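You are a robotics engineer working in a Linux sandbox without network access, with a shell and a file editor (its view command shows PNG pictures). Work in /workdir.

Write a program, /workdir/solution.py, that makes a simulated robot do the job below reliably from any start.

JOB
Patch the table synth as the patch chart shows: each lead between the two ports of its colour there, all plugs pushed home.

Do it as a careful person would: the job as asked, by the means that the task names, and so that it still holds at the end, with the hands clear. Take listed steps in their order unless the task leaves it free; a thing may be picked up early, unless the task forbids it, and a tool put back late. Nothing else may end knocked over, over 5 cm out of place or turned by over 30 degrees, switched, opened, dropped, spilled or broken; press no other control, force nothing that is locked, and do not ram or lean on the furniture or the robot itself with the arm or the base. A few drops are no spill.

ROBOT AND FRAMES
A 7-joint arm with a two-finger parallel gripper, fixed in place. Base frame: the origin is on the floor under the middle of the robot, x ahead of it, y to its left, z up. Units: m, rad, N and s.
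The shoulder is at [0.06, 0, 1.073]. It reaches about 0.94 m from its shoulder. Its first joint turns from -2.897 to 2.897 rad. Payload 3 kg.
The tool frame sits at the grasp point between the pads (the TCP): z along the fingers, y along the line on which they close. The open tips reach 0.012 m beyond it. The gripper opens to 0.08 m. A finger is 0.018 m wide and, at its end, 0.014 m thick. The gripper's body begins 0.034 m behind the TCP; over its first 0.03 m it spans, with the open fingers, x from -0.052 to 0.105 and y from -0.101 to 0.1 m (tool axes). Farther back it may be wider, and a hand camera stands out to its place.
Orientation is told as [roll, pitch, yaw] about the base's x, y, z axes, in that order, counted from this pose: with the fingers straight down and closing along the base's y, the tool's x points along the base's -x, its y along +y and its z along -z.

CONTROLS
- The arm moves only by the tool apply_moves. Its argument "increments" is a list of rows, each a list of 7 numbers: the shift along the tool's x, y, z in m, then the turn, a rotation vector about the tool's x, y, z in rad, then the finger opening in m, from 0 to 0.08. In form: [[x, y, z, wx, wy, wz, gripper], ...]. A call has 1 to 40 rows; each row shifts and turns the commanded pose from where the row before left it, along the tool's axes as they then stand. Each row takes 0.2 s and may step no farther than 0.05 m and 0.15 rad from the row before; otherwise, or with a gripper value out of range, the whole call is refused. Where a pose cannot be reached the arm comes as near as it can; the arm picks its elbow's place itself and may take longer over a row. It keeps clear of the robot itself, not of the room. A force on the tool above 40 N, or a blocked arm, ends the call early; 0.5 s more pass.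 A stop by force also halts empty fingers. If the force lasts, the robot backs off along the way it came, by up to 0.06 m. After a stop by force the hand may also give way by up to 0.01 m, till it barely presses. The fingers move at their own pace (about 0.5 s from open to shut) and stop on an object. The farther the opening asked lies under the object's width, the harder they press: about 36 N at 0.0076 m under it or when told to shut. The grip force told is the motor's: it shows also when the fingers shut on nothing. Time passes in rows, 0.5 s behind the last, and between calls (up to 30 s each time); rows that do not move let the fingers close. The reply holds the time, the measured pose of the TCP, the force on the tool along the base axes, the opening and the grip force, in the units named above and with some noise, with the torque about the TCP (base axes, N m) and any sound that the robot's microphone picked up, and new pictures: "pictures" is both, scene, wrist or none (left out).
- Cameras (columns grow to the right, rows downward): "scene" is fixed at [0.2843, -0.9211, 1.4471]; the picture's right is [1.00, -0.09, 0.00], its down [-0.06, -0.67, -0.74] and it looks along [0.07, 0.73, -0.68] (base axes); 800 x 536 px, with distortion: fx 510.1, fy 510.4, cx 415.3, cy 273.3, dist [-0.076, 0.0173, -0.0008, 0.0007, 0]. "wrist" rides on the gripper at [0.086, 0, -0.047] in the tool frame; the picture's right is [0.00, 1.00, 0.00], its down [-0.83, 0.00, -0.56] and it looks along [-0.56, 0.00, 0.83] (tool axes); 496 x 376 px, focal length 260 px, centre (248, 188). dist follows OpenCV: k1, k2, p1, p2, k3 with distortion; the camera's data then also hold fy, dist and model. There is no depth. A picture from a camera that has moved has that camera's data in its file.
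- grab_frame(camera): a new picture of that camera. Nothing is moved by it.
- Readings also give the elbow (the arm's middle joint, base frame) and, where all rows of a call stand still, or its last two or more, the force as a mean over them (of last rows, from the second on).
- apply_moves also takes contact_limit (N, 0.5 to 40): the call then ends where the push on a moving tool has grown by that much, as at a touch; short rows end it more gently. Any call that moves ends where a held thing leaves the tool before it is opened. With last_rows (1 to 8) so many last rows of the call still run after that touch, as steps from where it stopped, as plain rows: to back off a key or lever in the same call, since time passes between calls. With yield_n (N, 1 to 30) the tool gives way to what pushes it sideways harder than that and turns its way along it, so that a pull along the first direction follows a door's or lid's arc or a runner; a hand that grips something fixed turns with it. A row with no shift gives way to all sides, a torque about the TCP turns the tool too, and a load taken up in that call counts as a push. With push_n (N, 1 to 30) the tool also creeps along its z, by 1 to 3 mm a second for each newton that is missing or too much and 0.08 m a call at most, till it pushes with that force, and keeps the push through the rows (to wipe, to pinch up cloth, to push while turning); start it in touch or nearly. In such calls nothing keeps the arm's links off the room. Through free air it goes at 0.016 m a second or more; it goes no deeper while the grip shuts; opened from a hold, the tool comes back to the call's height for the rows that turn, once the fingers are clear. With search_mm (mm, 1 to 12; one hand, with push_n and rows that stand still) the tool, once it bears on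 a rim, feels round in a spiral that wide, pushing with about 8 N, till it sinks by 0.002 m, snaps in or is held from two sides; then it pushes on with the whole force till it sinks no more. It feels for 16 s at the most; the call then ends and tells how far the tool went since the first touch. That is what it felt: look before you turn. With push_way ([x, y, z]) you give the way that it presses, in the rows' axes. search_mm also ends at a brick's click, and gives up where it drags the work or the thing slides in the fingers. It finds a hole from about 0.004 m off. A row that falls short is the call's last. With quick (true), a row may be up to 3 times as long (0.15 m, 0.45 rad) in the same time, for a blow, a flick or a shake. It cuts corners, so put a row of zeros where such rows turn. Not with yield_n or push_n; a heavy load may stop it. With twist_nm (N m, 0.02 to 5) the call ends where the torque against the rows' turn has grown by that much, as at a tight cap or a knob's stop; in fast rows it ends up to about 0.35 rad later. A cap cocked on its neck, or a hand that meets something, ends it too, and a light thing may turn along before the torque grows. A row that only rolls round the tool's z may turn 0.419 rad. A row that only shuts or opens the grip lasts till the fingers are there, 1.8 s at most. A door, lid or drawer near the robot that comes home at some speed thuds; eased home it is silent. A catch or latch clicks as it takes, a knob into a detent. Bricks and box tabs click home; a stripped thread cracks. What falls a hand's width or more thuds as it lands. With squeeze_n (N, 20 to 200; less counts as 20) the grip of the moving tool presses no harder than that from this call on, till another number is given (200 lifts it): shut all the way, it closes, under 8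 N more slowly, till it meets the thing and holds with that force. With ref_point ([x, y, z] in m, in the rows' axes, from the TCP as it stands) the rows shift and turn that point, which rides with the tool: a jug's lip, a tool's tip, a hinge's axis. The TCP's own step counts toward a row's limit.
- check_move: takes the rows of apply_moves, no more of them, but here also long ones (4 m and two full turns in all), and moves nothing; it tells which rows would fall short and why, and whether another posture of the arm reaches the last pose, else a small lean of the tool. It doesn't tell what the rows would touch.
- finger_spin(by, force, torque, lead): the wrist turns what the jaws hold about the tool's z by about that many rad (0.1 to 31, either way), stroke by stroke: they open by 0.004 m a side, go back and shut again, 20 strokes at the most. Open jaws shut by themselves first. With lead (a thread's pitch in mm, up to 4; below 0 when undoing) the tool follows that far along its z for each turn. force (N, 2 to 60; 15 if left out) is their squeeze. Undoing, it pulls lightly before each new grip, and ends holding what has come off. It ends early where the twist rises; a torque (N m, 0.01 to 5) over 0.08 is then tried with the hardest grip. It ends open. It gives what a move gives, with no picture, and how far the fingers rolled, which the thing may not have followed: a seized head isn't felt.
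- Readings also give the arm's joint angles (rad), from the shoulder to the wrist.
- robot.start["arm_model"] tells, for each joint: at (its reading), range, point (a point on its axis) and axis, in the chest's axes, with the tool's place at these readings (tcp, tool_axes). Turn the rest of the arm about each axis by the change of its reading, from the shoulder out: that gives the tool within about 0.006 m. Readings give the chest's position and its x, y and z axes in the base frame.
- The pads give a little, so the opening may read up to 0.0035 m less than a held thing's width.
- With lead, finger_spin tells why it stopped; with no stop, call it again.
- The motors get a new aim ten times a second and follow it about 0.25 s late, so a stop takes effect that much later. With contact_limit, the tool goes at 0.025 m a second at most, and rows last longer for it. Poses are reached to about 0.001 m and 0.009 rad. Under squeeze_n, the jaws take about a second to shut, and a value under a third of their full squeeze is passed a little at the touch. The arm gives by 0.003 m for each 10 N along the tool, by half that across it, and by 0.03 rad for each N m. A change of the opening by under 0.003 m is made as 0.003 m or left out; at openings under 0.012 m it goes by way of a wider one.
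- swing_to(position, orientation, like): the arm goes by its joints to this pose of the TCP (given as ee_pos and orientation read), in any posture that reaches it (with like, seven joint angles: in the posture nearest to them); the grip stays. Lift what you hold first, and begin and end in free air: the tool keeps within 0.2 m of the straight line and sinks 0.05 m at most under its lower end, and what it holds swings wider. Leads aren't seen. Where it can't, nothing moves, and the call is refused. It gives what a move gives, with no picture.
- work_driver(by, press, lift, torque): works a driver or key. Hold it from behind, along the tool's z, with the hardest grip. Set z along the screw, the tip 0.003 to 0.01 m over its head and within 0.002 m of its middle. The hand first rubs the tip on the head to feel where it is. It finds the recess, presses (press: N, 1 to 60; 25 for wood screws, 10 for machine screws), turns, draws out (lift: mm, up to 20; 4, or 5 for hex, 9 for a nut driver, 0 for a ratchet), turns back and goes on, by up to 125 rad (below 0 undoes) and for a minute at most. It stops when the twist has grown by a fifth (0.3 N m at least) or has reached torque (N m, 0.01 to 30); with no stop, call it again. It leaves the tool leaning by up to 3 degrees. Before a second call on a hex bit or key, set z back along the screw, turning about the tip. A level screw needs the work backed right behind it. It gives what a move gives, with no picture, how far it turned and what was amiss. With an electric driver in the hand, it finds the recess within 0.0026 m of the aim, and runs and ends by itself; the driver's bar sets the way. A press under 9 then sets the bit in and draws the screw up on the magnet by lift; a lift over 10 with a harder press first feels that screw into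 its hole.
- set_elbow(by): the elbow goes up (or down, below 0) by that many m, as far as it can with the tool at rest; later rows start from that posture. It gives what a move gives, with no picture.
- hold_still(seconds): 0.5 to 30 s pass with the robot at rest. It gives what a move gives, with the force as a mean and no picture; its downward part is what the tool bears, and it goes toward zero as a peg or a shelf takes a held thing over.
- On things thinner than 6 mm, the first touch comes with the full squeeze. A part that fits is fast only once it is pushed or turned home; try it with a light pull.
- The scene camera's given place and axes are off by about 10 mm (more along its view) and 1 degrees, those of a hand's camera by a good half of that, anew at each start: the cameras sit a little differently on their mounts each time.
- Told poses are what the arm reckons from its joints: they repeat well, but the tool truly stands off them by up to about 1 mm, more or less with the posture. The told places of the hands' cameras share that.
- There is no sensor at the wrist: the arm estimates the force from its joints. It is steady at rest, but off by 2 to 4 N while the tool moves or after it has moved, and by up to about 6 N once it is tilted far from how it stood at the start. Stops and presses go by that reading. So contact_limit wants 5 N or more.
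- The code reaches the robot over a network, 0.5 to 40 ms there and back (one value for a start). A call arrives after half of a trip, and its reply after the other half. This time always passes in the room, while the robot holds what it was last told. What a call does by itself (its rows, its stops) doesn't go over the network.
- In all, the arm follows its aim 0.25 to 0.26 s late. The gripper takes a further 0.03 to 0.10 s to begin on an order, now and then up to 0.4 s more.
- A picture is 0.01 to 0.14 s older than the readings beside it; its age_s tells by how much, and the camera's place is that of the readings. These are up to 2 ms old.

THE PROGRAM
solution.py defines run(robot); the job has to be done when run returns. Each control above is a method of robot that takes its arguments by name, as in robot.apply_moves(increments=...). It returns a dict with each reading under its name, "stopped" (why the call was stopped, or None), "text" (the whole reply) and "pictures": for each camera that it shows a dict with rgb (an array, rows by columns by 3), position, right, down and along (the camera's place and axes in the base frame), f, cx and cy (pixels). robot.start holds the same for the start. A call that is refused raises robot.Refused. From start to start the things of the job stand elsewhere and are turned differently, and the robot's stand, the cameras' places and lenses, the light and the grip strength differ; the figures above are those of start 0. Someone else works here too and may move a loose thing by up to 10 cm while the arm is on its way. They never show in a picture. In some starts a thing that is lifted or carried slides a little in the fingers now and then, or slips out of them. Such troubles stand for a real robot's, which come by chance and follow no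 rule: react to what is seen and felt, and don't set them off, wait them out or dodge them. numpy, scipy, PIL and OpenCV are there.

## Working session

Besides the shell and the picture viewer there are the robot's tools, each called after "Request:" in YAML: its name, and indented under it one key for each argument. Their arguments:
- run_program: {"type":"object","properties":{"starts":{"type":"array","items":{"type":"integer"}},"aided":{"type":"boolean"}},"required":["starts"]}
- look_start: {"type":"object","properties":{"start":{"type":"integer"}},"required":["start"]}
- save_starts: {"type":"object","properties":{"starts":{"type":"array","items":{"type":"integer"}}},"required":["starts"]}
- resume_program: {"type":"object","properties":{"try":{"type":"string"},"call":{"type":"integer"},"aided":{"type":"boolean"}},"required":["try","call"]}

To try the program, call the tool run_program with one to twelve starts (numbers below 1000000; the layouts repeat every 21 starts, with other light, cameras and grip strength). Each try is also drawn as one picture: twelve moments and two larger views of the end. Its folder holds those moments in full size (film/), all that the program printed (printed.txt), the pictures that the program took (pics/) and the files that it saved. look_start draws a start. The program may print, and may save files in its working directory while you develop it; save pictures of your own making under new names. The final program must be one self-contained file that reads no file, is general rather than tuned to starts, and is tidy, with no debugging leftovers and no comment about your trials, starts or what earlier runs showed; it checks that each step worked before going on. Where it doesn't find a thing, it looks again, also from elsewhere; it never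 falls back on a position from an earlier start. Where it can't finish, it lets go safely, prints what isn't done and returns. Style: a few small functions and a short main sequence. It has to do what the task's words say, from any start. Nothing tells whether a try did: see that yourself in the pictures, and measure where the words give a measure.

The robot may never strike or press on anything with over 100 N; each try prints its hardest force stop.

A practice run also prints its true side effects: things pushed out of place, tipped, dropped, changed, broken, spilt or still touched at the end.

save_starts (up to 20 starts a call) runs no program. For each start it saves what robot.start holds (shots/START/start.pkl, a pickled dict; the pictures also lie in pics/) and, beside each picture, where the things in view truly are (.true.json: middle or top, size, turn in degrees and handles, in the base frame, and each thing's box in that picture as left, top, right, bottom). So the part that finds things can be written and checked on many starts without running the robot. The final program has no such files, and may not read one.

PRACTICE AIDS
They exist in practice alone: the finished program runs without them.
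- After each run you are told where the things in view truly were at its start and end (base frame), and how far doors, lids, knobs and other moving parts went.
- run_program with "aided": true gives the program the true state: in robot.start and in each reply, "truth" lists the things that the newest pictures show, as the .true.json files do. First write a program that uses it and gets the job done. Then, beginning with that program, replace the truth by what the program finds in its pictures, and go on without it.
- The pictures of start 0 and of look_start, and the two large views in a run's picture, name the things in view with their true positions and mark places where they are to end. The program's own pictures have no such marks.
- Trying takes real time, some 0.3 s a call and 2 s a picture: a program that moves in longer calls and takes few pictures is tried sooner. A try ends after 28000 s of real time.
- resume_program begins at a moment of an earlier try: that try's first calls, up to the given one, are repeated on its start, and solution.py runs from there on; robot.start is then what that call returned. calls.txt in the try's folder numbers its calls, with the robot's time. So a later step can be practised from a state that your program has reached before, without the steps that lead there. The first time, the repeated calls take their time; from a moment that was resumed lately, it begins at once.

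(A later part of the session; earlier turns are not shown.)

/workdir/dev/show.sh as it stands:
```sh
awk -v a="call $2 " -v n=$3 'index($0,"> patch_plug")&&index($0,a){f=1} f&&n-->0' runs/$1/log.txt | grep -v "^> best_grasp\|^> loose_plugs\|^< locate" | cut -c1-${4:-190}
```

Request:
run_program:
  starts: [22,66,88,133]
  aided: true

```text
start 22: the program ran to its end; ended at 1598 s after 912 calls; force stops 0; side effects: none; picture: runs/024_start22/film.png
truly, at the start (base frame, m): red lead middle [0.524, 0.446, 0.733]; red plug middle [0.513, 0.324, 0.737], turned 20.0 degrees; red plug middle [0.549, 0.325, 0.737], turned 18.0 degrees; yellow lead middle [0.381, -0.28, 0.733]; yellow plug middle [0.376, -0.157, 0.737], turned 166.0 degrees; yellow plug middle [0.412, -0.161, 0.737], turned 43.0 degrees; orange lead middle [0.351, 0.457, 0.733]; orange plug middle [0.354, 0.335, 0.737], turned 179.0 degrees; orange plug middle [0.389, 0.341, 0.737], turned 155.0 degrees; purple lead middle [0.605, -0.281, 0.733]; purple plug middle [0.549, -0.172, 0.737], turned -169.0 degrees; purple plug middle [0.583, -0.16, 0.737], turned 68.0 degrees; blue lead middle [0.591, 0.458, 0.733]; blue plug middle [0.606, 0.336, 0.737], turned 32.0 degrees; blue plug middle [0.641, 0.346, 0.737], turned -177.0 degrees; green lead middle [0.466, 0.442, 0.733]
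truly, at the end (base frame, m): red lead middle [0.512, 0.219, 0.805]; red plug middle [0.538, 0.144, 0.781], turned -89.0 degrees; red plug middle [0.546, 0.191, 0.781], turned -76.0 degrees; yellow lead middle [0.518, 0.182, 0.828]; yellow plug middle [0.53, 0.096, 0.782], turned 144.0 degrees; yellow plug middle [0.49, 0.152, 0.781], turned 65.0 degrees; orange lead middle [0.522, 0.14, 0.818]; orange plug middle [0.443, 0.16, 0.782], turned -115.0 degrees; orange plug middle [0.521, 0.049, 0.781], turned -21.0 degrees; purple lead middle [0.523, 0.105, 0.806]; purple plug middle [0.499, 0.199, 0.781], turned -31.0 degrees; purple plug middle [0.465, 0.01, 0.781], turned -67.0 degrees; blue lead middle [0.545, 0.04, 0.808]; blue plug middle [0.482, 0.105, 0.781], turned 71.0 degrees; blue plug middle [0.513, 0.002, 0.781], turned 93.0 degrees; green lead middle [0.51, -0.031, 0.818]

start 66: the program ran to its end; ended at 4666 s after 2217 calls; force stops 21, the hardest at 375 N; side effects: none; picture: runs/024_start66/film.png
truly, at the start (base frame, m): red lead middle [0.484, 0.147, 0.733]; red plug middle [0.464, 0.026, 0.737], turned 15.0 degrees; red plug middle [0.5, 0.025, 0.737], turned 13.0 degrees; yellow lead middle [0.39, -0.546, 0.733]; yellow plug middle [0.331, -0.442, 0.737], turned 114.0 degrees; yellow plug middle [0.362, -0.424, 0.737], turned 31.0 degrees; orange lead middle [0.321, 0.148, 0.733]; orange plug middle [0.309, 0.026, 0.737], turned 172.0 degrees; orange plug middle [0.345, 0.028, 0.737], turned 141.0 degrees; purple lead middle [0.485, -0.613, 0.733]; purple plug middle [0.478, -0.49, 0.737], turned 164.0 degrees; purple plug middle [0.513, -0.494, 0.737], turned 58.0 degrees; blue lead middle [0.607, 0.07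, 0.733]; blue plug middle [0.55, -0.039, 0.737], turned -2.0 degrees; blue plug middle [0.584, -0.051, 0.737], turned 148.0 degrees; green lead middle [0.374, 0.145, 0.733]
truly, at the end (base frame, m): yellow plug middle [0.425, -0.11, 0.781], turned -140.0 degrees; purple lead middle [0.368, -0.068, 0.829]; purple plug middle [0.354, -0.191, 0.781], turned -147.0 degrees; blue lead middle [0.496, -0.532, 0.756]; blue plug middle [0.403, -0.497, 0.737], turned 89.0 degrees; blue plug middle [0.429, -0.462, 0.737], turned 92.0 degrees; green lead middle [0.34, -0.227, 0.817]; green plug middle [0.342, -0.237, 0.781], turned -113.0 degrees; green plug middle [0.366, -0.145, 0.781], turned -62.0 degrees; white lead middle [0.35, -0.278, 0.807]; white plug middle [0.308, -0.179, 0.782], turned 83.0 degrees; white plug middle [0.405, -0.356, 0.737], turned -170.0 degrees; table synth middle [0.401, -0.129, 0.758], turned -105.0 degrees; patch chart middle [0.654, -0.345, 0.863], turned -88.0 degrees

start 88: the program ran to its end; ended at 1356 s after 765 calls; force stops 0; side effects: none; picture: runs/024_start88/film.png
truly, at the start (base frame, m): red lead middle [0.242, 0.526, 0.733]; red plug middle [0.311, 0.424, 0.737], turned 58.0 degrees; red plug middle [0.337, 0.449, 0.737], turned 57.0 degrees; yellow lead middle [0.669, -0.143, 0.733]; yellow plug middle [0.579, -0.059, 0.737], turned -149.0 degrees; yellow plug middle [0.607, -0.037, 0.737], turned 88.0 degrees; orange lead middle [0.104, 0.371, 0.733]; orange plug middle [0.202, 0.298, 0.737], turned -125.0 degrees; orange plug middle [0.219, 0.329, 0.737], turned -131.0 degrees; purple lead middle [0.832, 0.016, 0.733]; purple plug middle [0.733, 0.09, 0.737], turned -143.0 degrees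; purple plug middle [0.759, 0.115, 0.737], turned 94.0 degrees; blue lead middle [0.357, 0.637, 0.733]; blue plug middle [0.371, 0.515, 0.737], turned 31.0 degrees; blue plug middle [0.405, 0.524, 0.737], turned -178.0 degrees; green lead middle [0.201, 0.472, 0.733]
truly, at the end (base frame, m): red lead middle [0.468, 0.389, 0.797]; red plug middle [0.441, 0.357, 0.781], turned -173.0 degrees; red plug middle [0.468, 0.317, 0.781], turned -46.0 degrees; yellow lead middle [0.436, 0.339, 0.822]; yellow plug middle [0.495, 0.277, 0.781], turned -135.0 degrees; yellow plug middle [0.429, 0.29, 0.782], turned 126.0 degrees; orange lead middle [0.471, 0.296, 0.806]; orange plug middle [0.522, 0.238, 0.781], turned -170.0 degrees; orange plug middle [0.389, 0.263, 0.781], turned -87.0 degrees; purple lead middle [0.489, 0.266, 0.808]; purple plug middle [0.51, 0.171, 0.781], turned -43.0 degrees; purple plug middle [0.402, 0.33, 0.781], turned -23.0 degrees; blue lead middle [0.502, 0.164, 0.816]; blue plug middle [0.456, 0.25, 0.781], turned -8.0 degrees; blue plug middle [0.549, 0.198, 0.781], turned 134.0 degrees; green lead middle [0.568, 0.162, 0.822]

start 133: the program ran to its end; ended at 2075 s after 1165 calls; force stops 2, the hardest at 40 N; side effects: none; picture: runs/024_start133/film.png
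truly, at the start (base frame, m): red lead middle [0.273, 0.454, 0.733]; red plug middle [0.359, 0.367, 0.737], turned 69.0 degrees; red plug middle [0.381, 0.396, 0.737], turned 67.0 degrees; yellow lead middle [0.678, -0.168, 0.733]; yellow plug middle [0.601, -0.072, 0.737], turned -158.0 degrees; yellow plug middle [0.632, -0.054, 0.737], turned 79.0 degrees; orange lead middle [0.168, 0.397, 0.733]; orange plug middle [0.222, 0.287, 0.737], turned -156.0 degrees; orange plug middle [0.252, 0.308, 0.737], turned -180.0 degrees; purple lead middle [0.79, -0.065, 0.734]; purple plug middle [0.726, 0.04, 0.737], turned -157.0 degrees; purple plug middle [0.758, 0.054, 0.737], turned -157.0 degrees; blue lead middle [0.304, 0.535, 0.733]; blue plug middle [0.392, 0.45, 0.737], turned 71.0 degrees; blue plug middle [0.413, 0.479, 0.737], turned -139.0 degrees; green lead middle [0.227, 0.416, 0.733]
truly, at the end (base frame, m): red lead middle [0.457, 0.519, 0.804]; red plug middle [0.512, 0.464, 0.781], turned -61.0 degrees; red plug middle [0.508, 0.512, 0.781], turned -54.0 degrees; yellow lead middle [0.396, 0.521, 0.764]; yellow plug middle [0.399, 0.688, 0.737], turned -4.0 degrees; yellow plug middle [0.464, 0.46, 0.781], turned 105.0 degrees; orange lead middle [0.458, 0.373, 0.816]; orange plug middle [0.416, 0.457, 0.781], turned -112.0 degrees; orange plug middle [0.519, 0.368, 0.781], turned 130.0 degrees; purple lead middle [0.517, 0.406, 0.855]; purple plug middle [0.46, 0.508, 0.781], turned -127.0 degrees; purple plug middle [0.474, 0.317, 0.781], turned 127.0 degrees; blue lead middle [0.592, 0.51, 0.774]; blue plug middle [0.552, 0.389, 0.781], turned -154.0 degrees; blue plug middle [0.621, 0.424, 0.737], turned -149.0 degrees; green lead middle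 [0.519, 0.291, 0.802]
```

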